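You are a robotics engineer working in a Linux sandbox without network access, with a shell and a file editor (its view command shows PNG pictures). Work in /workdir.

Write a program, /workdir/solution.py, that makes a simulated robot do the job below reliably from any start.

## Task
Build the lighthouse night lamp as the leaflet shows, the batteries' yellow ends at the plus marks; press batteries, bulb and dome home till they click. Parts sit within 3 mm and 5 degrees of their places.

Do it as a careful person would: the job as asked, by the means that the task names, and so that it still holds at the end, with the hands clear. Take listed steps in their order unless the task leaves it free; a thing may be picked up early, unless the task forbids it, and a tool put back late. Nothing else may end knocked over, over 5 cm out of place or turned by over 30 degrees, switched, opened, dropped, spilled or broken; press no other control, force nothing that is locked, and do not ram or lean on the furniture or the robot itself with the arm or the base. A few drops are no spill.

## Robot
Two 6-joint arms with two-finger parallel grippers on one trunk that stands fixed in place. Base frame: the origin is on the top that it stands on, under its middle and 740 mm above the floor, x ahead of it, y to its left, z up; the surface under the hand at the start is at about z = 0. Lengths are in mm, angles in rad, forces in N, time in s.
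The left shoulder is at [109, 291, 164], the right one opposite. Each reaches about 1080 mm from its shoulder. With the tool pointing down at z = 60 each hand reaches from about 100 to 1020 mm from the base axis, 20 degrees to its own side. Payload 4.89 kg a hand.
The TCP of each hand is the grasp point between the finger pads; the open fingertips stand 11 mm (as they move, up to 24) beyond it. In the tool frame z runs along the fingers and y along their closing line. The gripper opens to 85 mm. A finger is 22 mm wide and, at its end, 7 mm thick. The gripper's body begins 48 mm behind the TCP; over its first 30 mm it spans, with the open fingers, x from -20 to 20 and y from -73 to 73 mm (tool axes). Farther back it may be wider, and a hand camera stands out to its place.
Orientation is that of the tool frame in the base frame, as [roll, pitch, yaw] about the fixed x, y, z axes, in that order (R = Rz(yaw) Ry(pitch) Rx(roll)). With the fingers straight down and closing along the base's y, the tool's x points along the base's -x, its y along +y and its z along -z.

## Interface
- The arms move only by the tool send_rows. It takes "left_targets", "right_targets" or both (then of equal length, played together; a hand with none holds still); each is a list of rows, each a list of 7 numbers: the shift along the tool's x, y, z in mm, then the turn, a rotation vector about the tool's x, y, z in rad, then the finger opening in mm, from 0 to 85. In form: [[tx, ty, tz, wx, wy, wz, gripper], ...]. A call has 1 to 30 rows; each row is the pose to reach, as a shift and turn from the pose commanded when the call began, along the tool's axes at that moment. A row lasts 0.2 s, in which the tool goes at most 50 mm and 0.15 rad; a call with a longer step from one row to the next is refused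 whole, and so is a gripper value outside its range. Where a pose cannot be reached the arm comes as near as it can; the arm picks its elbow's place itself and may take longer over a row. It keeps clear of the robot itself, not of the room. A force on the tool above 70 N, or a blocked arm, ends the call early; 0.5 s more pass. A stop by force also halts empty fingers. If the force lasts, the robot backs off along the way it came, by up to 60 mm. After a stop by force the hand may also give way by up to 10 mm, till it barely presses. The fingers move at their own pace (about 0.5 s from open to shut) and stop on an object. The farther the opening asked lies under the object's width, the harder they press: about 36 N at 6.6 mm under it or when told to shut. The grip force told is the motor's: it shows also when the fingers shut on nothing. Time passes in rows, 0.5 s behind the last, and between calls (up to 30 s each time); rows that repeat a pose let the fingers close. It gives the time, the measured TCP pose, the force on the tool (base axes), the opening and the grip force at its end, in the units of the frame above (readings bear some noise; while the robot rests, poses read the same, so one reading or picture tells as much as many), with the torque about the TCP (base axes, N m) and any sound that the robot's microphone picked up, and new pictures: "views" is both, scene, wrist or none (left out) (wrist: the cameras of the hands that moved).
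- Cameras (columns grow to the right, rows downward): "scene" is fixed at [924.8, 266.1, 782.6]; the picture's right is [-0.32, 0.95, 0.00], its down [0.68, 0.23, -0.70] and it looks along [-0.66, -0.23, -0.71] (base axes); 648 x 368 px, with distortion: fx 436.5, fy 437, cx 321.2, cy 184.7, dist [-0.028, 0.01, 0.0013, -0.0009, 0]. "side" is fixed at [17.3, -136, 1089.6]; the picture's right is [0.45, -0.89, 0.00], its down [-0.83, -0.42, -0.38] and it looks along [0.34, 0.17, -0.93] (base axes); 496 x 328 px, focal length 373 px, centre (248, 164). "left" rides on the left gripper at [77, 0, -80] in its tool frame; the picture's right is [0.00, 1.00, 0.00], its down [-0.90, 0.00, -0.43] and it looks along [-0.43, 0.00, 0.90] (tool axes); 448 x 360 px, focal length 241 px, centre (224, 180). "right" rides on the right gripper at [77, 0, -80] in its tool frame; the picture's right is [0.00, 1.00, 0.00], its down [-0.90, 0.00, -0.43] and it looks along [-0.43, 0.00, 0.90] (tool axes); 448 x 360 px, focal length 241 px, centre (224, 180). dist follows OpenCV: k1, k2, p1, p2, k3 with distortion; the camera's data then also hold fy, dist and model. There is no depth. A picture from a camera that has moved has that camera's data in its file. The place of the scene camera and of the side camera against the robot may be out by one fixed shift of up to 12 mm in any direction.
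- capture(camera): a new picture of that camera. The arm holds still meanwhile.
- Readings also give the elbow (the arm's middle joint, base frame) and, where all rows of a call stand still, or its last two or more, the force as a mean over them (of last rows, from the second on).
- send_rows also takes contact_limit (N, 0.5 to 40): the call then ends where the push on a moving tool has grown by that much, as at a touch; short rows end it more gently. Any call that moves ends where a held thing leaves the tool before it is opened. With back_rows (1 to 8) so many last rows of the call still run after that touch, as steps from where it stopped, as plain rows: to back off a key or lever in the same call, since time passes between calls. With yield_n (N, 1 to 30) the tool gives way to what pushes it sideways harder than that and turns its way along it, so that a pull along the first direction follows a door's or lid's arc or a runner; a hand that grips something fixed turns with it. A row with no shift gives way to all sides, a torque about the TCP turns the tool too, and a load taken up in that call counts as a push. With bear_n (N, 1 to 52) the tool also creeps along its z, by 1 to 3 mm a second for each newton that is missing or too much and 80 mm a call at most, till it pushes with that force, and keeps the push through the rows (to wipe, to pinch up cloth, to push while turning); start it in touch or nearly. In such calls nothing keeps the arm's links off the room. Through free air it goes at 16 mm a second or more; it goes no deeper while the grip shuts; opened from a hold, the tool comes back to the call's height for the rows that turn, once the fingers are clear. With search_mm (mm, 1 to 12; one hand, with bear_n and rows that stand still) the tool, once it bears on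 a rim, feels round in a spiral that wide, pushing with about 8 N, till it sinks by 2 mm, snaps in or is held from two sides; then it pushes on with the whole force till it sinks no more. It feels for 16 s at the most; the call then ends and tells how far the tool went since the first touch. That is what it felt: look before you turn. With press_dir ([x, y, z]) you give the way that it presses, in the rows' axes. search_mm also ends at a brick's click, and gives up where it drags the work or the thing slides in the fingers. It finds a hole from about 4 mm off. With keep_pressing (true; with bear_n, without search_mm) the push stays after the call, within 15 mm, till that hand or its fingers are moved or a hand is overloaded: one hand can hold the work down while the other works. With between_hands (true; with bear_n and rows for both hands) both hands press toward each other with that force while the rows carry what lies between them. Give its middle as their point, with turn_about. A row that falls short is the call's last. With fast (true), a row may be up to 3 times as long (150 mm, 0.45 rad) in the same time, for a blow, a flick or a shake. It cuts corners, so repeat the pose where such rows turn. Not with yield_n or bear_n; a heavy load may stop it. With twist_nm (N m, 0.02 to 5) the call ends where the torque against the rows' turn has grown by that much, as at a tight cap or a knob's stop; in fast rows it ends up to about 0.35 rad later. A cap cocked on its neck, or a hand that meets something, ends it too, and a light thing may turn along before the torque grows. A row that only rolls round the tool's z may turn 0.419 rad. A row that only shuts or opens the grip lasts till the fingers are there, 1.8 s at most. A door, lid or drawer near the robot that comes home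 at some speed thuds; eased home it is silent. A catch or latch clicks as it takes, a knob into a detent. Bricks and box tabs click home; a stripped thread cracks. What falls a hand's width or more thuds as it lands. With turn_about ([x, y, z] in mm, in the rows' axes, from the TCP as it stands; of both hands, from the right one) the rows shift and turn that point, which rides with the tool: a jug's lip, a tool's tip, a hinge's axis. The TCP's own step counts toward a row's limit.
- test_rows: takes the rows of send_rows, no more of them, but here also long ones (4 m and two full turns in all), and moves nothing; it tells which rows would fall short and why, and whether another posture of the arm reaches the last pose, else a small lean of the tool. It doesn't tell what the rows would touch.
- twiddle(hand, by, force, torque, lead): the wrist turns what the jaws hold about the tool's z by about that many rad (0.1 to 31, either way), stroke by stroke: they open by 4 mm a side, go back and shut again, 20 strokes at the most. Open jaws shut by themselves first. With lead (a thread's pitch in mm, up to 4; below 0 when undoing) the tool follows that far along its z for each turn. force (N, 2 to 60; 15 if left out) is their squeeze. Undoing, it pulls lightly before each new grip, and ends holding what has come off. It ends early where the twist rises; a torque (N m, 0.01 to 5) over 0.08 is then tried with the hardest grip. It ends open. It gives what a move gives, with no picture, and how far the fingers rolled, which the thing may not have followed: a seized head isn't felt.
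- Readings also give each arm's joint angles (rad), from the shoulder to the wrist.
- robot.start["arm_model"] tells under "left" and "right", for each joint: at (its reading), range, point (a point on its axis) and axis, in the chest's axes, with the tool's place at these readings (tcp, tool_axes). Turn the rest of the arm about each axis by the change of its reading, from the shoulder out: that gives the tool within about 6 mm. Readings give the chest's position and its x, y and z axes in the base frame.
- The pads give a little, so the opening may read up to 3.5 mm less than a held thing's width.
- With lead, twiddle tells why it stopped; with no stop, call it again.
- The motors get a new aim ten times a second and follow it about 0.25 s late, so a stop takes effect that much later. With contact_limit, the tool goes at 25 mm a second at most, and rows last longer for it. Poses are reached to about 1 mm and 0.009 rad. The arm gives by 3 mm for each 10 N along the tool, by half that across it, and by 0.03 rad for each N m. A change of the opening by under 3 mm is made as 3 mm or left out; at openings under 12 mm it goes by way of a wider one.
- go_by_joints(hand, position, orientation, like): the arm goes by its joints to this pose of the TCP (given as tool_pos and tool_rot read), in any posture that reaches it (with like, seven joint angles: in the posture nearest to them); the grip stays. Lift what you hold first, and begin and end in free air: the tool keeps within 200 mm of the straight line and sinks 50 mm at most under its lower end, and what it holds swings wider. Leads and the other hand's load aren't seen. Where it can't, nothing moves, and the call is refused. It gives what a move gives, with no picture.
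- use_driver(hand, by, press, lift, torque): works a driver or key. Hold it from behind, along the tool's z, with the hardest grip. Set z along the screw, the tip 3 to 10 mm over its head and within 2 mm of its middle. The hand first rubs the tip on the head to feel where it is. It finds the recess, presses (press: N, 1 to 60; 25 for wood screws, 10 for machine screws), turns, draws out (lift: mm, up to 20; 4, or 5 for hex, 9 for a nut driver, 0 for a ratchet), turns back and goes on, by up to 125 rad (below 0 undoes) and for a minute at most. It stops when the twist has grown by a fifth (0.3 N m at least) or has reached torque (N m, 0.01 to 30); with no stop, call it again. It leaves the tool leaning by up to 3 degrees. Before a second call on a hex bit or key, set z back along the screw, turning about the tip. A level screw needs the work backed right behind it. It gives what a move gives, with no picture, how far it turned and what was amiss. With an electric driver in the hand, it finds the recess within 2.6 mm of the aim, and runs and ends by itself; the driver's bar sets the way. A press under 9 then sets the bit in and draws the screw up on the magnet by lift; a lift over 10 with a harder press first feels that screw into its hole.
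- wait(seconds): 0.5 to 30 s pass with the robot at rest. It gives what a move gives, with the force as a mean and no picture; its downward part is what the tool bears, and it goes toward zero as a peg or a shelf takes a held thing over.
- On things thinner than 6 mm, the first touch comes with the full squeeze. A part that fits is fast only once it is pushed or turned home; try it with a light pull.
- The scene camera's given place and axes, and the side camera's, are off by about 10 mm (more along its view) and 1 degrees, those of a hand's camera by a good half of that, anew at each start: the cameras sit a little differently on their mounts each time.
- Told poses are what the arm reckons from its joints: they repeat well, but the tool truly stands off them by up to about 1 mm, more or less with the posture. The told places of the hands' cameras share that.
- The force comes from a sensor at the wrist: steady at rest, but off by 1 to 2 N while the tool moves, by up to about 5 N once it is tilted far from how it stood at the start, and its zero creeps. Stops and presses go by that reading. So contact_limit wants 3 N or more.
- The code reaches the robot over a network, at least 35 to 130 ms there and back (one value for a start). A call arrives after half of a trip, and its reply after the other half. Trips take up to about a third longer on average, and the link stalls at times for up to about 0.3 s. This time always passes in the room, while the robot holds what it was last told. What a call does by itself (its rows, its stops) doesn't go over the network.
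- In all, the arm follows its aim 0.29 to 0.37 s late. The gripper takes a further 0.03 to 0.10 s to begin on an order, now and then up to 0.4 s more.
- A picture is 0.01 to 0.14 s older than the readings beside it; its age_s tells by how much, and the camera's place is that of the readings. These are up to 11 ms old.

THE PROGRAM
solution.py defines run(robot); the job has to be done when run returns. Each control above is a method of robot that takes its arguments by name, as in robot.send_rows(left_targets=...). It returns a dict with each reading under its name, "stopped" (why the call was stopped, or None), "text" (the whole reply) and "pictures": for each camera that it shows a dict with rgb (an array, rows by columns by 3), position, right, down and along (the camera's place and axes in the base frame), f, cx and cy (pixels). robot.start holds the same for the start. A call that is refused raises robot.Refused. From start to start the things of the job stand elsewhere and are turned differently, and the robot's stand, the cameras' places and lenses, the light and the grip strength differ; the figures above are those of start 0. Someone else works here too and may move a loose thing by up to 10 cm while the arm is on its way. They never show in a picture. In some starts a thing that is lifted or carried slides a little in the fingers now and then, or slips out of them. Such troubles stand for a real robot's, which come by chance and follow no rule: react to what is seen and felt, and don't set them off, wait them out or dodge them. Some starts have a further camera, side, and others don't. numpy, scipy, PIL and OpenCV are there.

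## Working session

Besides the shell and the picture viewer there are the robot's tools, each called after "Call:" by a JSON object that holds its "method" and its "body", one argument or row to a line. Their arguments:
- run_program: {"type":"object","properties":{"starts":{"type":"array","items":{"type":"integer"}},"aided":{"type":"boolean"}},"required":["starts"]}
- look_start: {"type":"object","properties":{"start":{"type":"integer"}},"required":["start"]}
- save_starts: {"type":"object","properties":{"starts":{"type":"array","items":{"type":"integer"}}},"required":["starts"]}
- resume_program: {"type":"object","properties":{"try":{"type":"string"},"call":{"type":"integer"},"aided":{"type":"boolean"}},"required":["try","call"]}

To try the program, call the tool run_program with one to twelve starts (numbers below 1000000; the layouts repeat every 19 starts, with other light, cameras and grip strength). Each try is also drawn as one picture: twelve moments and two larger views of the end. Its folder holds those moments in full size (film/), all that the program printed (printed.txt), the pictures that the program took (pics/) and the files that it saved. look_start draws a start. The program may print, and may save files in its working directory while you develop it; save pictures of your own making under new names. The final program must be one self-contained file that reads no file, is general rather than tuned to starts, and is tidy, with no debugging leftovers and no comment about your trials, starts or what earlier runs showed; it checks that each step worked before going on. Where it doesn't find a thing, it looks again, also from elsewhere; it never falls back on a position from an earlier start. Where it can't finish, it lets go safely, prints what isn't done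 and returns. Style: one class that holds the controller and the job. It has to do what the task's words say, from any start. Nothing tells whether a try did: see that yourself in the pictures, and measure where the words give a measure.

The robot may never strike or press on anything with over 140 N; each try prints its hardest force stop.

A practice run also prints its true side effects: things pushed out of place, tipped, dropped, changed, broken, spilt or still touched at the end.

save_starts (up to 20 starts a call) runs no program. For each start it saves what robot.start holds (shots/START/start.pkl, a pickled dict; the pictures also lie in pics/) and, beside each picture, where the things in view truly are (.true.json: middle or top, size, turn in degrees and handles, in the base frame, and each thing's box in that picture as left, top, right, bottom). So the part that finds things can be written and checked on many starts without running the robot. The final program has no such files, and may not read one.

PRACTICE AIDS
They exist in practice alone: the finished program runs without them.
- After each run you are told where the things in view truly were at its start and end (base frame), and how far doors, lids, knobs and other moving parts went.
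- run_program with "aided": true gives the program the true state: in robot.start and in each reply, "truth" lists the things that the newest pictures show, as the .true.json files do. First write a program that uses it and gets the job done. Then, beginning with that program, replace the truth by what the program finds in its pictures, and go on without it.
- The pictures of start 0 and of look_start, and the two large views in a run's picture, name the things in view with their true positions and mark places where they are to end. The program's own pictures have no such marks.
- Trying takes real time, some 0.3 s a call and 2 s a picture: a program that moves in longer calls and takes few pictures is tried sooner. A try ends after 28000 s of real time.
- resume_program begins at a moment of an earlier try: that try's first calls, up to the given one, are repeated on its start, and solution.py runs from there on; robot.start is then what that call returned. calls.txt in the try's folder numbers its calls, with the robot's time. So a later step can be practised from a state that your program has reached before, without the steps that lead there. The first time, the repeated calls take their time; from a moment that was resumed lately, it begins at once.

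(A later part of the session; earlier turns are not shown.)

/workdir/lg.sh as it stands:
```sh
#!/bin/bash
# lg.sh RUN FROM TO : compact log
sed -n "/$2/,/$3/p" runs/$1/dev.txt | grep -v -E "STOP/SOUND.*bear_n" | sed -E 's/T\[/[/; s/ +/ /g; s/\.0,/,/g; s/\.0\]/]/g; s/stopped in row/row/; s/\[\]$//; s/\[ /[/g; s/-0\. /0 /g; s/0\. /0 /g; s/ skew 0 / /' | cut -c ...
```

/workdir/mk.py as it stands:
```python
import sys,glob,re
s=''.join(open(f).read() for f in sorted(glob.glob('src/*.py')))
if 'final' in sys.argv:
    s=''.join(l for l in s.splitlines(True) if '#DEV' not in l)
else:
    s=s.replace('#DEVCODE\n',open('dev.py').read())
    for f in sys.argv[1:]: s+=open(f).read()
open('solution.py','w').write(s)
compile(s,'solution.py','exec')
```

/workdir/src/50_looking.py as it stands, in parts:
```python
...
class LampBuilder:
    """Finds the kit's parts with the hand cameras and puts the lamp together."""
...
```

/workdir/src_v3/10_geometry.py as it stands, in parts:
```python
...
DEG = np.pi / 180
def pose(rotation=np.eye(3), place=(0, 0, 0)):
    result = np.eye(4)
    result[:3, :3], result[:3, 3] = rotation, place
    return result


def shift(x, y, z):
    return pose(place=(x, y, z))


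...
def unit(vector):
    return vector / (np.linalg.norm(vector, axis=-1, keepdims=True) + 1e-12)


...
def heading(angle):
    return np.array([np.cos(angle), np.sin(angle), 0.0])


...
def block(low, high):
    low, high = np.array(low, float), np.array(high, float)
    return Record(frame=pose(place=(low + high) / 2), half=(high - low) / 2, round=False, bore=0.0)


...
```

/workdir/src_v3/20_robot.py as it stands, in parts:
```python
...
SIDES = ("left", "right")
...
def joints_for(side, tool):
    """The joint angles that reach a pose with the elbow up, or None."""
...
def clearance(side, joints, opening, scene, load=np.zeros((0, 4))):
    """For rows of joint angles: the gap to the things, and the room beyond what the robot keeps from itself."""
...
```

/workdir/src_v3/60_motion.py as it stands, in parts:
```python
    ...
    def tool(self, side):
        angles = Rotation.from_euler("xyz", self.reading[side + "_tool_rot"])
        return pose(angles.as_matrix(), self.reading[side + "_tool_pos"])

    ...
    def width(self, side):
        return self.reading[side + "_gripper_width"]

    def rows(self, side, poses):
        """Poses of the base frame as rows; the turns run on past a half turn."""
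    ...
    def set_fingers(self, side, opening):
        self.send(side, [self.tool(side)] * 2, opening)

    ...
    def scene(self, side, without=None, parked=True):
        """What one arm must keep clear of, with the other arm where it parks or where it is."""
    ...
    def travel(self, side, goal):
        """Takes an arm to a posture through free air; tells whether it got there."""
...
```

Call:
{"method": "run_program", "body": {
  "starts": [95,97,98,101,103,104,106,107,108,109,111,112],
  "aided": true
}}

```text
start 95: the program ran to its end; ended at 1167 s after 736 calls; force stops 0; side effects: none; picture: runs/018_start95/film.png
truly, at the start (base frame, mm): keeper house middle [419.0, -185.0, 29.0], turned 54.0 degrees; house roof middle [395.0, -300.0, 32.0], turned -90.0 degrees; widest tower ring middle [390.0, 188.0, 27.0], turned 89.0 degrees; second widest tower ring middle [483.0, 390.0, 24.0], turned 159.0 degrees; second narrowest tower ring middle [442.0, 295.0, 27.0], turned 36.0 degrees; narrowest tower ring middle [320.0, 210.0, 27.0], turned -90.0 degrees; lantern gallery middle [485.0, -305.0, 17.0], turned 107.0 degrees; lantern tube middle [87.0, 281.0, 16.0], turned -94.0 degrees; poplar tree middle [151.0, -119.0, 28.0], turned 50.0 degrees; poplar tree middle [149.0, 166.0, 28.0], turned -81.0 degrees; lamp battery middle [160.0, -56.0, 7.0], turned 162.0 degrees; lamp battery middle [130.0, -160.0, 7.0], turned 2.0 degrees; lantern bulb middle [183.0, 390.0, 7.0], turned -90.0 degrees; lantern dome middle [125.0, -302.0, 16.0], turned 68.0 degrees; lighthouse leaflet middle [600.0, 20.0, 133.0], turned -90.0 degrees; lighthouse island base middle [335.0, 20.0, 26.0], turned -90.0 degrees
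truly, at the end (base frame, mm): keeper house middle [351.0, -20.0, 49.0], turned 90.0 degrees; house roof middle [351.0, -21.0, 86.0], turned -90.0 degrees; widest tower ring middle [349.0, 84.0, 47.0], turned 72.0 degrees; second widest tower ring middle [349.0, 84.0, 77.0], turned 90.0 degrees; second narrowest tower ring middle [349.0, 84.0, 107.0], turned 10.0 degrees; narrowest tower ring middle [349.0, 84.0, 137.0], turned -90.0 degrees; lantern gallery middle [348.0, 84.0, 160.0], turned 125.0 degrees; lantern tube middle [349.0, 84.0, 177.0], turned -121.0 degrees; poplar tree middle [283.0, -71.0, 57.0], turned 60.0 degrees; poplar tree middle [282.0, 42.0, 57.0], turned -83.0 degrees; lamp battery middle [367.0, -20.0, 40.0], turned -91.0 degrees; lamp battery middle [336.0, -20.0, 40.0], turned -90.0 degrees; lantern bulb middle [348.0, 84.0, 174.0], turned 18.0 degrees; lantern dome middle [349.0, 84.0, 204.0], turned 144.0 degrees
The lamp is built.
clock 1167 cpu 63 calls 703 views 147

start 97: the program ran to its end; ended at 1360 s after 829 calls; force stops 0; side effects: none; picture: runs/018_start97/film.png
truly, at the start (base frame, mm): keeper house middle [395.0, -280.0, 29.0], turned -90.0 degrees; house roof middle [395.0, -400.0, 32.0], turned -90.0 degrees; widest tower ring middle [415.0, 115.0, 27.0], turned -90.0 degrees; second widest tower ring middle [291.0, 309.0, 27.0], turned -92.0 degrees; second narrowest tower ring middle [437.0, 219.0, 27.0], turned 3.0 degrees; narrowest tower ring middle [320.0, 110.0, 27.0], turned -90.0 degrees; lantern gallery middle [486.0, -430.0, 17.0], turned -54.0 degrees; lantern tube middle [114.0, 269.0, 16.0], turned -50.0 degrees; poplar tree middle [131.0, 138.0, 28.0], turned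 -7.0 degrees; poplar tree middle [161.0, -80.0, 28.0], turned -7.0 degrees; lamp battery middle [166.0, -213.0, 7.0], turned -173.0 degrees; lamp battery middle [142.0, -294.0, 7.0], turned -88.0 degrees; lantern bulb middle [205.0, 330.0, 7.0], turned -32.0 degrees; lantern dome middle [197.0, -465.0, 25.0], turned 35.0 degrees; lighthouse leaflet middle [591.0, -70.0, 133.0], turned -89.0 degrees; lighthouse island base middle [335.0, -80.0, 26.0], turned -90.0 degrees
truly, at the end (base frame, mm): keeper house middle [351.0, -120.0, 49.0], turned -90.0 degrees; house roof middle [351.0, -120.0, 86.0], turned -90.0 degrees; widest tower ring middle [349.0, -16.0, 47.0], turned -103.0 degrees; second widest tower ring middle [349.0, -16.0, 77.0], turned -90.0 degrees; second narrowest tower ring middle [349.0, -15.0, 107.0], turned -16.0 degrees; narrowest tower ring middle [349.0, -15.0, 137.0], turned -91.0 degrees; lantern gallery middle [349.0, -15.0, 160.0], turned 7.0 degrees; lantern tube middle [349.0, -15.0, 177.0], turned -85.0 degrees; poplar tree middle [283.0, -171.0, 57.0], turned -17.0 degrees; poplar tree middle [282.0, -59.0, 57.0], turned -1.0 degrees; lamp battery middle [367.0, -120.0, 40.0], turned -90.0 degrees; lantern bulb middle [349.0, -15.0, 174.0], turned -165.0 degrees; lantern dome middle [349.0, -15.0, 204.0], turned 74.0 degrees
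The lamp is built.
clock 1360 cpu 57 calls 794 views 154

start 98: the program ran to its end; ended at 1378 s after 577 calls; force stops 0; side effects: none; picture: runs/018_start98/film.png
truly, at the start (base frame, mm): keeper house middle [395.0, -230.0, 29.0], turned -90.0 degrees; house roof middle [417.0, -374.0, 32.0], turned -67.0 degrees; widest tower ring middle [455.0, 174.0, 27.0], turned 101.0 degrees; second widest tower ring middle [432.0, 349.0, 27.0], turned 124.0 degrees; second narrowest tower ring middle [415.0, 260.0, 27.0], turned -90.0 degrees; narrowest tower ring middle [320.0, 160.0, 27.0], turned -90.0 degrees; lantern gallery middle [305.0, -355.0, 20.0], turned -90.0 degrees; lantern tube middle [235.0, 260.0, 25.0], turned -90.0 degrees; poplar tree middle [132.0, 194.0, 28.0], turned -134.0 degrees; poplar tree middle [208.0, -36.0, 37.0], turned -104.0 degrees; lamp battery middle [174.0, -286.0, 12.0], turned -7.0 degrees; lamp battery middle [169.0, -227.0, 7.0], turned -160.0 degrees; lantern bulb middle [158.0, 317.0, 7.0], turned 134.0 degrees; lantern dome middle [196.0, -435.0, 20.0], turned -14.0 degrees; lighthouse leaflet middle [600.0, -30.0, 133.0], turned -90.0 degrees; lighthouse island base middle [335.0, -30.0, 26.0], turned -90.0 degrees
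truly, at the end (base frame, mm): keeper house middle [351.0, -71.0, 49.0], turned -90.0 degrees; house roof middle [351.0, -71.0, 86.0], turned -90.0 degrees; widest tower ring middle [349.0, 33.0, 47.0], turned 110.0 degrees; second widest tower ring middle [349.0, 34.0, 77.0], turned 90.0 degrees; second narrowest tower ring middle [349.0, 34.0, 107.0], turned -111.0 degrees; narrowest tower ring middle [349.0, 34.0, 137.0], turned -90.0 degrees; lantern gallery middle [349.0, 34.0, 160.0], turned -60.0 degrees; lantern tube middle [235.0, 260.0, 25.0], turned -90.0 degrees; poplar tree middle [284.0, -122.0, 57.0], turned -166.0 degrees; poplar tree middle [283.0, -9.0, 57.0], turned -92.0 degrees; lamp battery middle [336.0, -71.0, 40.0], turned -90.0 degrees; lamp battery middle [367.0, -71.0, 40.0], turned -90.0 degrees; lantern bulb middle [145.0, 392.0, 7.0], turned -51.0 degrees; lantern dome middle [196.0, -436.0, 20.0], turned -14.0 degrees
Stopped: the bulb cannot be put in its place.
Not done: bulb, tube, dome.
clock 1378 cpu 664 calls 519 views 160

start 101: the program ran to its end; ended at 1445 s after 833 calls; force stops 0; side effects: none; picture: runs/018_start101/film.png
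truly, at the start (base frame, mm): keeper house middle [408.0, -260.0, 29.0], turned -179.0 degrees; house roof middle [487.0, -356.0, 30.0], turned -151.0 degrees; widest tower ring middle [415.0, 115.0, 27.0], turned -90.0 degrees; second widest tower ring middle [374.0, 186.0, 27.0], turned -87.0 degrees; second narrowest tower ring middle [474.0, 203.0, 27.0], turned 127.0 degrees; narrowest tower ring middle [320.0, 110.0, 27.0], turned -90.0 degrees; lantern gallery middle [305.0, -405.0, 20.0], turned -90.0 degrees; lantern tube middle [90.0, 282.0, 16.0], turned -42.0 degrees; poplar tree middle [109.0, -194.0, 28.0], turned 134.0 degrees; poplar tree middle [102.0, 54.0, 28.0], turned -59.0 degrees; lamp battery middle [197.0, -86.0, 16.0], turned -7.0 degrees; lamp battery middle [152.0, -304.0, 7.0], turned 167.0 degrees; lantern dome middle [181.0, -462.0, 20.0], turned 95.0 degrees; lighthouse leaflet middle [600.0, -80.0, 133.0], turned -90.0 degrees
truly, at the end (base frame, mm): keeper house middle [351.0, -120.0, 49.0], turned -90.0 degrees; house roof middle [350.0, -120.0, 86.0], turned -90.0 degrees; widest tower ring middle [349.0, -16.0, 47.0], turned -102.0 degrees; second widest tower ring middle [349.0, -16.0, 77.0], turned -90.0 degrees; second narrowest tower ring middle [348.0, -16.0, 107.0], turned 104.0 degrees; narrowest tower ring middle [348.0, -16.0, 137.0], turned -90.0 degrees; lantern gallery middle [348.0, -15.0, 160.0], turned -65.0 degrees; lantern tube middle [348.0, -15.0, 177.0], turned -73.0 degrees; poplar tree middle [283.0, -172.0, 57.0], turned 151.0 degrees; poplar tree middle [283.0, -59.0, 57.0], turned -81.0 degrees; lantern bulb middle [348.0, -15.0, 174.0], turned -20.0 degrees; lantern dome middle [348.0, -15.0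, 204.0], turned 174.0 degrees
The lamp is built.
clock 1445 cpu 75 calls 784 views 184

start 103: the program ran to its end; ended at 1009 s after 602 calls; force stops 0; side effects: none; picture: runs/018_start103/film.png
truly, at the start (base frame, mm): keeper house middle [393.0, -265.0, 29.0], turned -62.0 degrees; house roof middle [443.0, -401.0, 32.0], turned 159.0 degrees; widest tower ring middle [453.0, 113.0, 27.0], turned -17.0 degrees; second widest tower ring middle [320.0, 205.0, 27.0], turned -90.0 degrees; second narrowest tower ring middle [433.0, 270.0, 27.0], turned 179.0 degrees; narrowest tower ring middle [320.0, 110.0, 27.0], turned -90.0 degrees; lantern gallery middle [315.0, -461.0, 20.0], turned -175.0 degrees; lantern tube middle [74.0, 207.0, 16.0], turned 132.0 degrees; poplar tree middle [123.0, 97.0, 28.0], turned -62.0 degrees; poplar tree middle [161.0, -37.0, 28.0], turned 29.0 degrees; lamp battery middle [157.0, -104.0, 7.0], turned 129.0 degrees; lantern dome middle [210.0, -457.0, 25.0], turned 109.0 degrees; lighthouse leaflet middle [600.0, -80.0, 133.0], turned -90.0 degrees; lighthouse island base middle [335.0, -80.0, 26.0], turned -90.0 degrees; printer test panel middle [560.0, -80.0, -95.0], turned -90.0 degrees; lighthouse kit board middle [335.0, -80.0, 10.0], turned -90.0 degrees
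truly, at the end (base frame, mm): keeper house middle [351.0, -120.0, 49.0], turned -90.0 degrees; house roof middle [352.0, -120.0, 86.0], turned -90.0 degrees; widest tower ring middle [349.0, -16.0, 47.0], turned -15.0 degrees; second widest tower ring middle [349.0, -16.0, 77.0], turned -90.0 degrees; second narrowest tower ring middle [349.0, -16.0, 107.0], turned 164.0 degrees; narrowest tower ring middle [349.0, -16.0, 137.0], turned -90.0 degrees; lantern gallery middle [349.0, -16.0, 160.0], turned -100.0 degrees; lantern tube middle [349.0, -16.0, 177.0], turned 102.0 degrees; poplar tree middle [283.0, -171.0, 57.0], turned -105.0 degrees; poplar tree middle [282.0, -58.0, 57.0], turned 3.0 degrees; lamp battery middle [336.0, -120.0, 40.0], turned -90.0 degrees; lantern dome middle [349.0, -16.0, 204.0], turned 139.0 degrees
The lamp is built.
clock 1009 cpu 42 calls 567 views 139

start 104: the program ran to its end; ended at 1105 s after 685 calls; force stops 0; side effects: none; picture: runs/018_start104/film.png
truly, at the start (base frame, mm): keeper house middle [395.0, -280.0, 29.0], turned -90.0 degrees; house roof middle [406.0, -434.0, 32.0], turned 125.0 degrees; widest tower ring middle [393.0, 95.0, 27.0], turned 11.0 degrees; second widest tower ring middle [406.0, 274.0, 27.0], turned -89.0 degrees; second narrowest tower ring middle [491.0, 286.0, 24.0], turned 176.0 degrees; narrowest tower ring middle [320.0, 110.0, 27.0], turned -90.0 degrees; lantern gallery middle [305.0, -405.0, 20.0], turned -90.0 degrees; lantern tube middle [218.0, 302.0, 25.0], turned 16.0 degrees; poplar tree middle [145.0, 20.0, 28.0], turned -46.0 degrees; poplar tree middle [139.0, 92.0, 28.0], turned 8.0 degrees; lamp battery middle [164.0, -150.0,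 7.0], turned -12.0 degrees; lamp battery middle [150.0, -242.0, 7.0], turned -1.0 degrees; lantern bulb middle [149.0, 260.0, 7.0], turned -132.0 degrees; lantern dome middle [231.0, -487.0, 18.0], turned 23.0 degrees; lighthouse leaflet middle [595.0, -90.0, 133.0], turned -90.0 degrees
truly, at the end (base frame, mm): keeper house middle [351.0, -121.0, 49.0], turned -90.0 degrees; house roof middle [351.0, -121.0, 86.0], turned 90.0 degrees; widest tower ring middle [349.0, -16.0, 47.0], turned -1.0 degrees; second widest tower ring middle [349.0, -16.0, 77.0], turned -90.0 degrees; second narrowest tower ring middle [349.0, -17.0, 107.0], turned 140.0 degrees; narrowest tower ring middle [349.0, -17.0, 137.0], turned -90.0 degrees; lantern gallery middle [349.0, -16.0, 160.0], turned -68.0 degrees; lantern tube middle [349.0, -17.0, 177.0], turned -13.0 degrees; poplar tree middle [282.0, -58.0, 57.0], turned -68.0 degrees; poplar tree middle [283.0, -171.0, 57.0], turned -40.0 degrees; lantern bulb middle [349.0, -16.0, 174.0], turned -15.0 degrees; lantern dome middle [349.0, -17.0, 204.0], turned 140.0 degrees
The lamp is built.
clock 1105 cpu 47 calls 654 views 148

start 106: the program ran to its end; ended at 1146 s after 672 calls; force stops 0; side effects: none; picture: runs/018_start106/film.png
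truly, at the start (base frame, mm): keeper house middle [406.0, -199.0, 29.0], turned -46.0 degrees; house roof middle [469.0, -365.0, 32.0], turned -77.0 degrees; widest tower ring middle [415.0, 215.0, 27.0], turned -90.0 degrees; second widest tower ring middle [477.0, 390.0, 25.0], turned 146.0 degrees; second narrowest tower ring middle [415.0, 310.0, 27.0], turned -90.0 degrees; narrowest tower ring middle [320.0, 210.0, 27.0], turned -90.0 degrees; lantern gallery middle [305.0, -305.0, 20.0], turned -90.0 degrees; lantern tube middle [166.0, 392.0, 16.0], turned 88.0 degrees; poplar tree middle [264.0, 409.0, 37.0], turned -48.0 degrees; poplar tree middle [155.0, -27.0, 28.0], turned -86.0 degrees; lamp battery middle [153.0, -202.0, 7.0], turned 94.0 degrees; lamp battery middle [158.0, -120.0, 7.0], turned 119.0 degrees; lantern bulb middle [186.0, 285.0, 11.0], turned -161.0 degrees; lantern dome middle [142.0, -282.0, 16.0], turned 101.0 degrees; lighthouse leaflet middle [597.0, 15.0, 133.0], turned -89.0 degrees
truly, at the end (base frame, mm): keeper house middle [351.0, -20.0, 49.0], turned -90.0 degrees; house roof middle [351.0, -20.0, 86.0], turned -90.0 degrees; widest tower ring middle [349.0, 84.0, 47.0], turned -102.0 degrees; second widest tower ring middle [349.0, 85.0, 77.0], turned -180.0 degrees; second narrowest tower ring middle [349.0, 85.0, 107.0], turned -93.0 degrees; narrowest tower ring middle [349.0, 85.0, 137.0], turned -90.0 degrees; lantern gallery middle [349.0, 85.0, 160.0], turned -47.0 degrees; lantern tube middle [350.0, 84.0, 177.0], turned -159.0 degrees; poplar tree middle [283.0, -70.0, 57.0], turned -70.0 degrees; poplar tree middle [283.0, 42.0, 57.0], turned -64.0 degrees; lamp battery middle [336.0, -20.0, 40.0],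 turned -90.0 degrees; lamp battery middle [367.0, -20.0, 40.0], turned -90.0 degrees; lantern bulb middle [349.0, 85.0, 174.0], turned 179.0 degrees; lantern dome middle [350.0, 84.0, 204.0], turned 136.0 degrees
The lamp is built.
clock 1146 cpu 55 calls 633 views 143

start 107: the program ran to its end; ended at 1056 s after 614 calls; force stops 0; side effects: none; picture: runs/018_start107/film.png
truly, at the start (base frame, mm): keeper house middle [411.0, -197.0, 29.0], turned -8.0 degrees; house roof middle [414.0, -350.0, 32.0], turned -118.0 degrees; widest tower ring middle [429.0, 222.0, 27.0], turned 16.0 degrees; second widest tower ring middle [342.0, 423.0, 24.0], turned -49.0 degrees; second narrowest tower ring middle [395.0, 322.0, 27.0], turned -42.0 degrees; narrowest tower ring middle [320.0, 210.0, 27.0], turned -90.0 degrees; lantern gallery middle [305.0, -305.0, 20.0], turned -90.0 degrees; lantern tube middle [203.0, 423.0, 21.0], turned 49.0 degrees; poplar tree middle [235.0, 190.0, 37.0], turned -90.0 degrees; poplar tree middle [158.0, 154.0, 28.0], turned 157.0 degrees; lamp battery middle [158.0, 34.0, 7.0], turned 139.0 degrees; lamp battery middle [147.0, -164.0, 7.0], turned 68.0 degrees; lantern bulb middle [163.0, 281.0, 7.0], turned -5.0 degrees; lantern dome middle [134.0, -296.0, 16.0], turned 32.0 degrees; lighthouse leaflet middle [591.0, -3.0, 133.0], turned -90.0 degrees; lighthouse island base middle [335.0, 20.0, 26.0], turned -90.0 degrees
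truly, at the end (base frame, mm): keeper house middle [352.0, -20.0, 49.0], turned 90.0 degrees; house roof middle [351.0, -20.0, 86.0], turned -90.0 degrees; widest tower ring middle [349.0, 84.0, 47.0], turned 1.0 degrees; second widest tower ring middle [349.0, 84.0, 77.0], turned 0.0 degrees; second narrowest tower ring middle [349.0, 84.0, 107.0], turned -55.0 degrees; narrowest tower ring middle [349.0, 83.0, 137.0], turned -90.0 degrees; lantern gallery middle [348.0, 83.0, 160.0], turned -34.0 degrees; lantern tube middle [348.0, 83.0, 177.0], turned 22.0 degrees; poplar tree middle [282.0, 42.0, 57.0], turned -102.0 degrees; poplar tree middle [283.0, -71.0, 57.0], turned 130.0 degrees; lamp battery middle [367.0, -20.0, 40.0], turned -90.0 degrees; lamp battery middle [336.0, -20.0, 40.0], turned -90.0 degrees; lantern dome middle [348.0, 83.0, 204.0], turned 46.0 degrees
The lamp is built.
clock 1056 cpu 52 calls 582 views 138

start 108: the program ran to its end; ended at 1068 s after 642 calls; force stops 0; side effects: none; picture: runs/018_start108/film.png
truly, at the start (base frame, mm): keeper house middle [448.0, -185.0, 29.0], turned 67.0 degrees; house roof middle [462.0, -353.0, 32.0], turned -83.0 degrees; widest tower ring middle [415.0, 215.0, 27.0], turned -90.0 degrees; second widest tower ring middle [320.0, 305.0, 27.0], turned -90.0 degrees; second narrowest tower ring middle [435.0, 357.0, 27.0], turned -144.0 degrees; narrowest tower ring middle [320.0, 210.0, 27.0], turned -90.0 degrees; lantern gallery middle [305.0, -305.0, 20.0], turned -90.0 degrees; lantern tube middle [152.0, 306.0, 16.0], turned -51.0 degrees; poplar tree middle [105.0, 124.0, 28.0], turned 78.0 degrees; poplar tree middle [197.0, 25.0, 37.0], turned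 -14.0 degrees; lamp battery middle [176.0, -235.0, 7.0], turned -70.0 degrees; lamp battery middle [163.0, -23.0, 7.0], turned 178.0 degrees; lantern bulb middle [213.0, 387.0, 16.0], turned -76.0 degrees; lantern dome middle [153.0, -302.0, 16.0], turned -104.0 degrees; lighthouse leaflet middle [600.0, 20.0, 133.0], turned -90.0 degrees; lighthouse island base middle [335.0, 20.0, 26.0], turned -90.0 degrees
truly, at the end (base frame, mm): keeper house middle [351.0, -21.0, 49.0], turned 90.0 degrees; house roof middle [351.0, -20.0, 86.0], turned -90.0 degrees; widest tower ring middle [349.0, 84.0, 47.0], turned -92.0 degrees; second widest tower ring middle [350.0, 84.0, 77.0], turned -91.0 degrees; second narrowest tower ring middle [350.0, 84.0, 107.0], turned 172.0 degrees; narrowest tower ring middle [350.0, 84.0, 137.0], turned -90.0 degrees; lantern gallery middle [350.0, 84.0, 160.0], turned -57.0 degrees; lantern tube middle [350.0, 84.0, 177.0], turned -81.0 degrees; poplar tree middle [283.0, -71.0, 57.0], turned 77.0 degrees; poplar tree middle [283.0, 42.0, 57.0], turned -8.0 degrees; lamp battery middle [336.0, -20.0, 40.0], turned -90.0 degrees; lamp battery middle [367.0, -21.0, 40.0], turned -90.0 degrees; lantern bulb middle [350.0, 84.0, 174.0], turned 37.0 degrees; lantern dome middle [350.0, 84.0, 204.0], turned -54.0 degrees
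The lamp is built.
clock 1068 cpu 48 calls 605 views 140

start 109: the program ran to its end; ended at 1357 s after 834 calls; force stops 0; side effects: none; picture: runs/018_start109/film.png
truly, at the start (base frame, mm): keeper house middle [395.0, -180.0, 29.0], turned -90.0 degrees; house roof middle [472.0, -344.0, 32.0], turned -172.0 degrees; widest tower ring middle [425.0, 237.0, 27.0], turned -104.0 degrees; second widest tower ring middle [484.0, 389.0, 24.0], turned 25.0 degrees; second narrowest tower ring middle [390.0, 332.0, 27.0], turned 96.0 degrees; narrowest tower ring middle [320.0, 210.0, 27.0], turned -90.0 degrees; lantern gallery middle [305.0, -305.0, 20.0], turned -90.0 degrees; lantern tube middle [235.0, 310.0, 25.0], turned -90.0 degrees; poplar tree middle [145.0, -71.0, 28.0], turned -70.0 degrees; poplar tree middle [126.0, 235.0, 28.0], turned -85.0 degrees; lamp battery middle [166.0, -122.0, 7.0], turned -158.0 degrees; lamp battery middle [149.0, 9.0, 7.0], turned 14.0 degrees; lantern bulb middle [200.0, 424.0, 7.0], turned 77.0 degrees; lantern dome middle [133.0, -281.0, 16.0], turned 160.0 degrees; lighthouse leaflet middle [594.0, 9.0, 133.0], turned -89.0 degrees; lighthouse island base middle [335.0, 20.0, 26.0], turned -90.0 degrees
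truly, at the end (base frame, mm): keeper house middle [352.0, -20.0, 49.0], turned -90.0 degrees; house roof middle [352.0, -20.0, 86.0], turned -90.0 degrees; widest tower ring middle [349.0, 84.0, 47.0], turned -115.0 degrees; second widest tower ring middle [350.0, 83.0, 77.0], turned 90.0 degrees; second narrowest tower ring middle [349.0, 83.0, 107.0], turned 97.0 degrees; narrowest tower ring middle [350.0, 83.0, 137.0], turned -90.0 degrees; lantern gallery middle [350.0, 83.0, 160.0], turned -45.0 degrees; lantern tube middle [350.0, 82.0, 177.0], turned -107.0 degrees; poplar tree middle [282.0, 42.0, 57.0], turned -54.0 degrees; poplar tree middle [283.0, -72.0, 57.0], turned -109.0 degrees; lamp battery middle [367.0, -20.0, 40.0], turned -90.0 degrees; lamp battery middle [336.0, -20.0, 40.0], turned -90.0 degrees; lantern dome middle [350.0, 82.0, 204.0], turned -158.0 degrees
The lamp is built.
clock 1356 cpu 71 calls 798 views 154

start 111: the program ran to its end; ended at 2317 s after 1642 calls; force stops 0; side effects: none; picture: runs/018_start111/film.png
truly, at the start (base frame, mm): keeper house middle [419.0, -188.0, 29.0], turned 10.0 degrees; house roof middle [446.0, -275.0, 32.0], turned 176.0 degrees; widest tower ring middle [405.0, 202.0, 27.0], turned -163.0 degrees; second widest tower ring middle [433.0, 386.0, 27.0], turned -115.0 degrees; second narrowest tower ring middle [401.0, 283.0, 27.0], turned -22.0 degrees; narrowest tower ring middle [320.0, 210.0, 27.0], turned -90.0 degrees; lantern gallery middle [305.0, -305.0, 20.0], turned -90.0 degrees; lantern tube middle [117.0, 283.0, 16.0], turned -92.0 degrees; poplar tree middle [82.0, 180.0, 28.0], turned 105.0 degrees; poplar tree middle [153.0, 307.0, 12.0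], turned 145.0 degrees; lamp battery middle [172.0, -110.0, 7.0], turned 102.0 degrees; lamp battery middle [164.0, -209.0, 7.0], turned 165.0 degrees; lantern bulb middle [186.0, 401.0, 9.0], turned -151.0 degrees; lantern dome middle [120.0, -300.0, 16.0], turned 52.0 degrees; lighthouse leaflet middle [592.0, 24.0, 133.0], turned -89.0 degrees; lighthouse island base middle [335.0, 20.0, 26.0], turned -90.0 degrees
truly, at the end (base frame, mm): keeper house middle [351.0, -20.0, 49.0], turned 90.0 degrees; house roof middle [351.0, -20.0, 86.0], turned -90.0 degrees; widest tower ring middle [350.0, 85.0, 47.0], turned -160.0 degrees; second widest tower ring middle [350.0, 84.0, 77.0], turned -90.0 degrees; second narrowest tower ring middle [350.0, 84.0, 107.0], turned -40.0 degrees; narrowest tower ring middle [349.0, 84.0, 137.0], turned -90.0 degrees; lantern gallery middle [349.0, 84.0, 160.0], turned -37.0 degrees; lantern tube middle [349.0, 84.0, 177.0], turned -123.0 degrees; poplar tree middle [282.0, 42.0, 57.0], turned 61.0 degrees; poplar tree middle [283.0, -71.0, 57.0], turned 107.0 degrees; lamp battery middle [367.0, -20.0, 40.0], turned -90.0 degrees; lamp battery middle [336.0, -20.0, 40.0], turned -91.0 degrees; lantern bulb middle [349.0, 84.0, 174.0], turned -135.0 degrees; lantern dome middle [349.0, 84.0, 204.0], turned 95.0 degrees
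The lamp is built.
clock 2317 cpu 85 calls 1577 views 232

start 112: the program ran to its end; ended at 974 s after 564 calls; force stops 0; side effects: none; picture: runs/018_start112/film.png
truly, at the start (base frame, mm): keeper house middle [395.0, -280.0, 29.0], turned -90.0 degrees; house roof middle [440.0, -441.0, 32.0], turned 46.0 degrees; widest tower ring middle [398.0, 119.0, 27.0], turned 78.0 degrees; second widest tower ring middle [456.0, 290.0, 27.0], turned -6.0 degrees; second narrowest tower ring middle [430.0, 192.0, 27.0], turned 88.0 degrees; narrowest tower ring middle [320.0, 110.0, 27.0], turned -90.0 degrees; lantern gallery middle [305.0, -405.0, 20.0], turned -90.0 degrees; lantern tube middle [96.0, 214.0, 16.0], turned -83.0 degrees; poplar tree middle [57.0, 120.0, 28.0], turned 61.0 degrees; poplar tree middle [287.0, 296.0, 37.0], turned -115.0 degrees; lamp battery middle [170.0, -175.0, 7.0], turned 6.0 degrees; lamp battery middle [150.0, -53.0, 7.0], turned -18.0 degrees; lantern bulb middle [147.0, 237.0, 7.0], turned 22.0 degrees; lantern dome middle [239.0, -455.0, 25.0], turned -7.0 degrees; lighthouse leaflet middle [594.0, -127.0, 133.0], turned -88.0 degrees; lighthouse island base middle [335.0, -80.0, 26.0], turned -90.0 degrees
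truly, at the end (base frame, mm): keeper house middle [352.0, -120.0, 49.0], turned -90.0 degrees; house roof middle [352.0, -121.0, 86.0], turned 90.0 degrees; widest tower ring middle [349.0, -16.0, 47.0], turned 63.0 degrees; second widest tower ring middle [350.0, -16.0, 77.0], turned 0.0 degrees; second narrowest tower ring middle [350.0, -16.0, 107.0], turned 56.0 degrees; narrowest tower ring middle [350.0, -16.0, 137.0], turned -90.0 degrees; lantern gallery middle [350.0, -16.0, 160.0], turned -60.0 degrees; lantern tube middle [350.0, -16.0, 177.0], turned -119.0 degrees; poplar tree middle [282.0, -58.0, 57.0], turned 75.0 degrees; poplar tree middle [283.0, -171.0, 57.0], turned -176.0 degrees; lamp battery middle [367.0, -120.0, 40.0], turned -90.0 degrees; lamp battery middle [336.0, -120.0, 40.0], turned -91.0 degrees; lantern bulb middle [350.0, -16.0, 174.0], turned -140.0 degrees; lantern dome middle [350.0, -16.0, 204.0], turned 48.0 degrees
The lamp is built.
clock 974 cpu 41 calls 540 views 129
```

```bash
cd /workdir; ./lg.sh 018_start98 "PLACED gallery" "zzzz" 175 | grep -v -E " (aim|built) " | head -40
```

```text
701s v99 PLACED gallery [349, 34, 160] err[-0.4 -0.5 -0.5] tilt 0 yaw -60.0
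714s v101 refit bulb sc 0.67 sh 2.0 rest 1 [156.7 318.3 7. ] d [-0.1 0.2 0 ] tilt 90.0 yaw 135.5 [158, 317, 7] err[-0.6 0.6 0 ] tilt 90 yaw 134.0
714s v101 plan bulb stage [151. 201. 7.] right cost 2.52 w 14/24 lean 0/0 [20 0 7.5]
732s v102 last bulb sc 0.65 sh 4.0 rest - [156.6 318.2 7. ] d [-0.1 -0.1 0 ] tilt 90.0 yaw -45.0 [158, 317, 7] err[-0.7 0.5 0 ] tilt 90 yaw 134.0
738s v102 gripped 6.0 14 [-0.2 -0.4 0.1] [-0.4, -0.1, -0.1] 0.1
764s v106 refit bulb sc 0.00 sh 2.0 rest 1 [158.8 310.6 7. ] d [2.1 -7.6 0 ] tilt 90.0 yaw 34.3 [145, 392, 7] err[12.9 -82. 0 ] tilt 90 yaw -51.0
767s v107 found bulb sc 0.86 sh 1.0 rest - [145.2 393.3 7.1] d [0 0 0.] tilt 90.2 yaw 39.1 [145, 392, 7] err[-0.6 0.7 0.1] tilt 90 yaw -51.0
781s v109 refit bulb sc 0.79 sh 2.0 rest 1 [145.4 392.8 7. ] d [0.1 -0.4 0 ] tilt 90.0 yaw 40.1 [145, 392, 7] err[-0.4 0.2 0 ] tilt 90 yaw -51.0
781s v109 plan bulb None
827s v113 refit bulb sc 0.77 sh 2.0 rest 1 [145.3 392.9 7. ] d [-0.1 0 0 ] tilt 90.0 yaw 41.1 [145, 392, 7] err[-0.5 0.2 0 ] tilt 90 yaw -51.0
827s v113 plan bulb None
874s v117 refit bulb sc 0.78 sh 2.0 rest 1 [145.4 392.9 7. ] d [0.2 0 0 ] tilt 90.0 yaw 39.2 [145, 392, 7] err[-0.4 0.3 0 ] tilt 90 yaw -51.0
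874s v117 plan bulb None
920s v121 refit bulb sc 0.78 sh 2.0 rest 1 [145.4 392.9 7. ] d [-0.1 0 0 ] tilt 90.0 yaw 39.8 [145, 392, 7] err[-0.4 0.3 0 ] tilt 90 yaw -51.0
920s v121 plan bulb None
966s v125 refit bulb sc 0.80 sh 2.0 rest 1 [145.3 392.9 7. ] d [0 0 0.] tilt 90.0 yaw 40.2 [145, 392, 7] err[-0.4 0.3 0 ] tilt 90 yaw -51.0
966s v125 plan bulb None
1012s v129 refit bulb sc 0.77 sh 2.0 rest 1 [145.6 392.8 7. ] d [0.3 -0.2 0 ] tilt 90.0 yaw 40.7 [145, 392, 7] err[-0.2 0.1 0 ] tilt 90 yaw -51.0
1012s v129 plan bulb None
1058s v133 refit bulb sc 0.81 sh 2.0 rest 1 [145.4 392.8 7. ] d [-0.2 0 0 ] tilt 90.0 yaw 40.5 [145, 392, 7] err[-0.4 0.1 0 ] tilt 90 yaw -51.0
1058s v133 plan bulb None
1105s v137 refit bulb sc 0.80 sh 2.0 rest 1 [145.4 392.9 7. ] d [0 0.2 0 ] tilt 90.0 yaw 39.7 [145, 392, 7] err[-0.4 0.3 0 ] tilt 90 yaw -51.0
1105s v137 plan bulb None
1152s v141 refit bulb sc 0.80 sh 2.0 rest 1 [145.5 392.6 7. ] d [0.2 -0.3 0 ] tilt 90.0 yaw 39.9 [145, 392, 7] err[-0.2 0 0 ] tilt 90 yaw -51.0
1152s v141 plan bulb None
1198s v145 refit bulb sc 0.77 sh 2.0 rest 1 [145.4 392.9 7. ] d [-0.1 0.3 0 ] tilt 90.0 yaw 40.7 [145, 392, 7] err[-0.4 0.3 0 ] tilt 90 yaw -51.0
1198s v145 plan bulb None
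1245s v149 refit bulb sc 0.78 sh 2.0 rest 1 [145.3 393. 7. ] d [-0.1 0 0 ] tilt 90.0 yaw 40.1 [145, 392, 7] err[-0.5 0.3 0 ] tilt 90 yaw -51.0
1245s v149 plan bulb None
1290s v153 refit bulb sc 0.79 sh 2.0 rest 1 [145.6 392.9 7. ] d [0.3 -0.1 0 ] tilt 90.0 yaw 39.7 [145, 392, 7] err[-0.2 0.2 0 ] tilt 90 yaw -51.0
1290s v153 plan bulb None
1336s v157 refit bulb sc 0.80 sh 2.0 rest 1 [145.6 392.8 7. ] d [0 -0.1 0 ] tilt 90.0 yaw 39.6 [145, 392, 7] err[-0.2 0.1 0 ] tilt 90 yaw -51.0
1336s v157 plan bulb None
1374s v159 Traceback (most recent call last):
 File "solution.py", line 1828, in work
 step()
 ~~~~^^
 File "solution.py", line 1811, in build
 raise RuntimeError(f"the {kind.name} cannot be put in its place")
RuntimeError: the bulb cannot be put in its place
```

```bash
cd /workdir; for r in runs/018_*; do echo "$r: $(grep -E 'plan|LOST|UNDONE|SHORT|REFUSED|no route|SLID|Traceback|thud|found' $r/dev.txt | tail -n +15 | awk '{ if ($3=="plan") printf "%s%s ", substr($4,1,3), ($0 ~ /direct/ ? "" : ($0 ~ /None/ ? "(N)" : "(S)")); else if ($3=="hold") printf "slid "; else printf "[%s] ", $3}')"; done
```

```text
runs/018_start101: bat slid bat(S) bat bat hou roo(S) roo tre tre wid wid wid wid sec [found] sec sec(S) sec nar gal bul(S) bul(S) bul(S) bul tub dom(S) [SHORT] dom(S) dom 
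runs/018_start103: bat [found] bat [LOST] bat [found] bat [LOST] [found] bat hou roo tre tre wid sec sec nar gal slid bul(S) bul tub dom 
runs/018_start104: bat bat hou roo tre tre wid sec sec(S) sec nar gal bul(S) bul tub tub tub dom(S) dom 
runs/018_start106: bat bat hou roo tre tre wid sec(S) sec sec nar gal bul(S) bul(S) bul tub(S) tub(S) tub dom 
runs/018_start107: bat bat hou roo tre tre wid sec(S) sec [found] sec nar gal bul(S) bul tub(S) tub dom 
runs/018_start108: bat bat(S) bat hou roo tre tre wid [found] sec sec nar gal bul(S) bul(S) bul tub dom 
runs/018_start109: bat bat(S) bat hou roo tre tre [LOST] [found] tre wid sec(S) sec sec nar gal bul(S) [SHORT] bul(S) bul(S) bul tub dom 
runs/018_start111: [found] bat bat hou slid roo slid tre tre(S) tre wid sec sec nar gal bul(S) bul(S) bul(S) bul(S) bul(S) bul(S) bul(S) bul(S) bul(S) bul(S) bul(S) bul(S) slid bul tub dom 
runs/018_start112: bat bat hou roo tre tre wid sec sec nar gal bul(S) bul tub slid dom 
runs/018_start95: bat bat(S) bat hou roo tre tre wid sec(S) sec sec nar gal(S) gal bul(S) bul(S) bul tub dom 
runs/018_start97: bat bat hou roo tre tre tre wid sec sec nar gal(S) gal bul(S) bul(S) slid bul tub tub dom 
runs/018_start98: bat bat(S) bat hou roo tre tre wid sec sec nar gal bul(S) [found] bul(N) bul(N) bul(N) bul(N) bul(N) bul(N) bul(N) bul(N) bul(N) bul(N) bul(N) bul(N) bul(N) [Traceback] 
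```

```bash
cd /workdir; awk '$0 ~ /73[0-9]\.|74[0-2]\./' runs/018_start98/calls.txt | cut -c1-220 | head -20; for r in 101 103 107 108 109 111; do echo == $r; tail -n +17 runs/018_start$r/dev.txt | grep -B5 -E " found " | grep -E "found|gripped|LOST|last|plan" | sed -E 's/T\[/[/; s/ +/ /g; s/\.0,/,/g; s/\.0\]/]/g' | cut -c1-150; done; python3 ev.py 018_start98:102:r102:r103:r107
```

```text
413 731.0 s send_rows
414 731.9 s send_rows
415 732.1 s test_rows
416 733.0 s send_rows
417 735.5 s send_rows
418 736.5 s send_rows
419 737.8 s send_rows
420 739.1 s send_rows
421 740.9 s send_rows
422 741.1 s test_rows
== 101
700s v90 plan second widest ring direct left cost 0.35 w 53/63 skew 0 lean 0/0 [ 0. 0. 24.1]
706s v91 last second widest ring sc 0.81 sh 4.0 rest - [374.7 185.8 27.1] d [ 0.2 0.2 -0. ] tilt 0.0 yaw 3.4 [374, 186, 27] err[ 0.7 -0.2 -0. ] tilt 0
714s v91 gripped 46.0 53 [ 0.1 -0.9 0.8] [-0.7, 0.7, -0.2] 0.1
746s v97 found second widest ring sc 0.86 sh 1.0 rest - [416.8 99.5 27.7] d [0. 0. 0.] tilt 0.2 yaw 2.8 [417, 99, 27] err[-0.2 0.5 0.6] tilt 0 yaw -88
== 103
102s v15 plan battery direct right cost 1.12 w 14/24 skew 0 lean 0/0 [20. -0. 25.]
108s v16 last battery sc 0.80 sh 4.0 rest - [ 157.1 -104.4 7.2] d [ 0. -0. -0.] tilt 90.0 yaw -51.1 [157, -104, 7] err[ 0.1 -0.4 0.2] tilt 0 yaw 129.0
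113s v16 gripped 6.4 14 [-0.3 -0.1 -0. ] [0, 0.6, 0.4] 0.0
129s v19 found battery sc 0.93 sh 1.0 rest - [ 105.7 -108.1 7.2] d [0. 0. 0.] tilt 90.0 yaw 166.6 [105, -108, 7] err[ 0.7 -0.1 0.2] tilt 78 yaw 166.0
221s v30 found battery sc 0.90 sh 1.0 rest - [ 97.4 -142.5 6.9] d [0. 0. 0.] tilt 89.2 yaw 168.2 [97, -143, 7] err[ 0.4 0.5 -0.1] tilt 146 yaw 168.0
231s v32 plan battery direct left cost 1.19 w 14/24 skew 0 lean 0/0 [20. -0. 25.]
237s v33 last battery sc 0.72 sh 4.0 rest - [ 97.3 -142.6 7.2] d [ 0.2 0.2 -0. ] tilt 90.0 yaw -11.6 [97, -143, 7] err[0.3 0.4 0.2] tilt 146 yaw 168.0
246s v33 gripped 14.4 14 [ 0.3 -0.3 0.6] [-0.1, -0.2, -0.7] 29.4
249s v33 LOST battery [ 207. -136. 64.]
256s v34 found battery sc 0.79 sh 1.0 rest - [ 154.9 -148.3 6.9] d [0. 0. 0.] tilt 90.1 yaw -166.9 [154, -149, 7] err[ 0.9 0.7 -0.1] tilt 134 yaw -167
== 107
556s v76 found second narrowest ring sc 0.71 sh 1.0 rest - [383.2 225.8 32.3] d [0. 0. 0.] tilt 98.4 yaw -126.0 [382, 224, 27] err[1.2 1.9 5.4] tilt 0
== 108
492s v69 found narrowest ring sc 0.86 sh 1.0 rest - [405.5 241.1 27.6] d [0. 0. 0.] tilt 0.7 yaw 1.0 [406, 242, 27] err[-0.5 -0.9 0.5] tilt 0 yaw -89.
== 109
578s v61 LOST tree [127. 235. 29.]
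586s v62 found tree sc 0.89 sh 1.0 rest - [126.4 236.2 27.5] d [0. 0. 0.] tilt 3.6 yaw 4.3 [127, 236, 28] err[-0.6 0.2 -0.3] tilt 0 yaw -78.0
== 111
96s v16 found battery sc 0.92 sh 1.0 rest - [121.5 -90. 7.3] d [0. 0. 0.] tilt 89.7 yaw 154.5 [121, -90, 7] err[ 0.5 -0. 0.3] tilt 117 yaw 155.0
```

View /workdir/v/a.png

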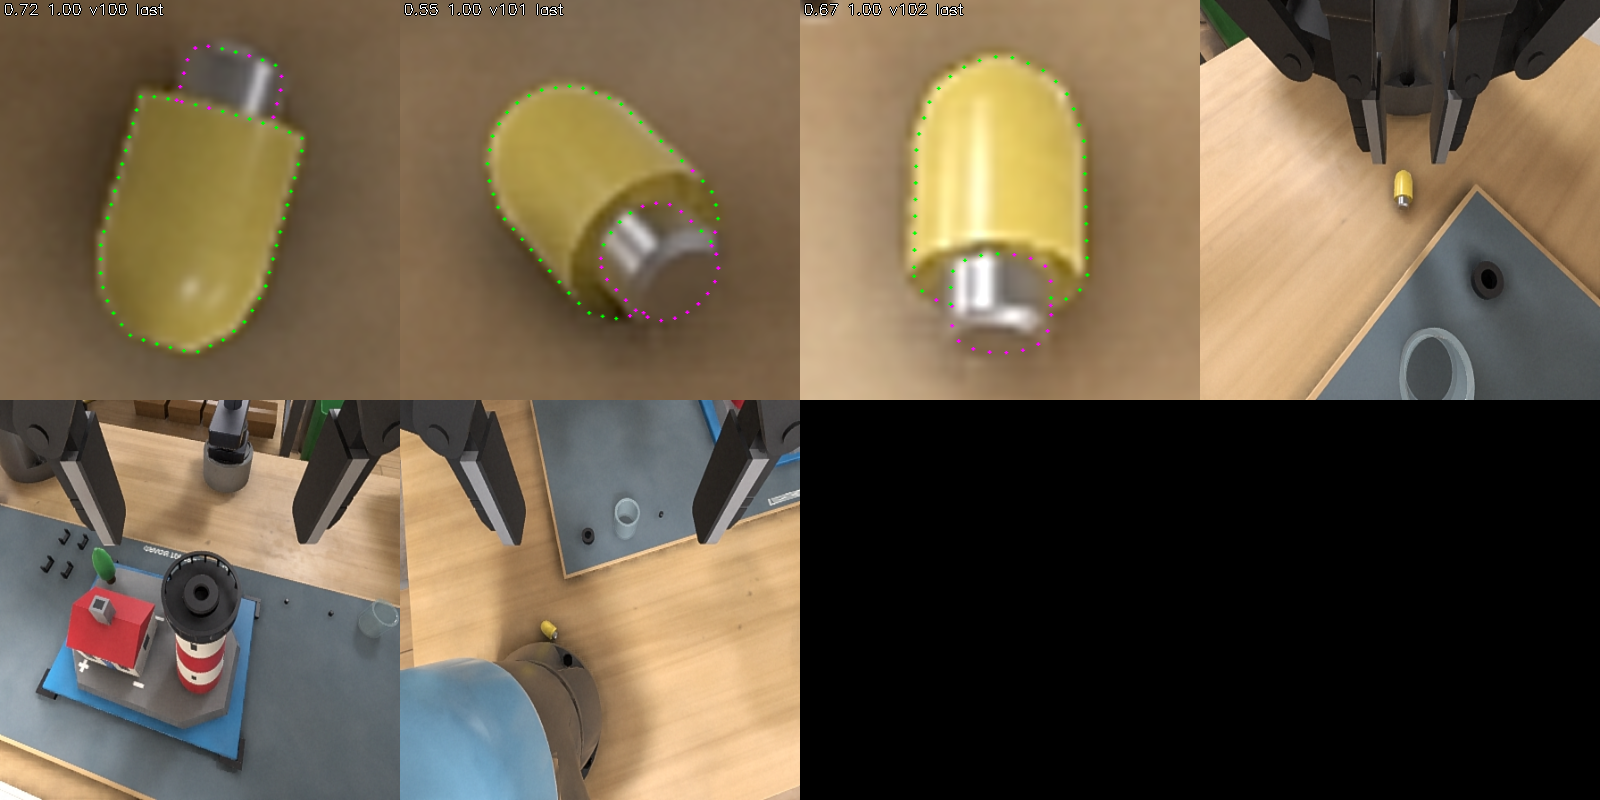

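```bash
cd /workdir; cat > x_col.py <<'E'

def run(robot):
    b=LampBuilder(robot); out=[]
    for side in SIDES: b.line(side, shift(0, 0, max(0, 380 - b.tool(side)[2, 3])) @ b.tool(side), 42)
    b.obstacles=lambda without=None:[block((450,-700,0),(800,700,300)),block((190,-500,0),(480,420,70))]
    def T(az,r,z,lean,flip,skew=0):
        out_=heading(az*DEG); d=heading((az+skew)*DEG); along=-unit(np.sin(lean*DEG)*d+np.cos(lean*DEG)*Z); cl=np.cross(Z,d)*flip
        return pose(np.column_stack([np.cross(cl,along),cl,along]),np.array([60,420,z])+r*out_)
    for side,azs in (('right',(-20,-60,-90)),('left',(-20,20))):
      for op in (0,24):
        for az in azs:
          for flip in (1,):
            c=[(f,joints_for(side,T(az,200,140,45,f))) for f in (1,-1)]
            c=[(f,q) for f,q in c if q is not None and T(az,200,140,45,f)[2,0]>0]
            if not c or not b.travel(side,c[0][1]): print('no',side,az); continue
            f=c[0][0]; b.set_fingers(side,op)
            for lean in (0,30,45,60,70):
                line=[]
                for z in (12,20,30,45,60,90):
                    ps=[T(az,200,140,lean,f),T(az,200,z,lean,f),T(az,60,z,lean,f)]
                    t=robot.test_rows(**b.rows(side,ps))['text']; m=re.search(r'row (\d+): ([^;]*); short by ([\d.]+)',t)
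                    if not m: line.append('  ok'); continue
                    if m.group(1)!='3': line.append(f' r{m.group(1)}'); continue
                    r=60+float(m.group(3)); q=joints_for(side,T(az,r,z,lean,f))
                    mine=None if q is None else round(clearance(side,q,b.width(side),b.scene(side,parked=False))[0,1])
                    line.append(f'{r:.0f}({mine}){"" if "body" in m.group(2) else "?"}'); out.append((side,op,az,lean,z,r,m.group(2),q))
                print(side,op,az,lean,*line)
    import pickle; pickle.dump(out,open('col.pkl','wb'))
E
python3 mk.py x_col.py
```

```text
(no output)
```

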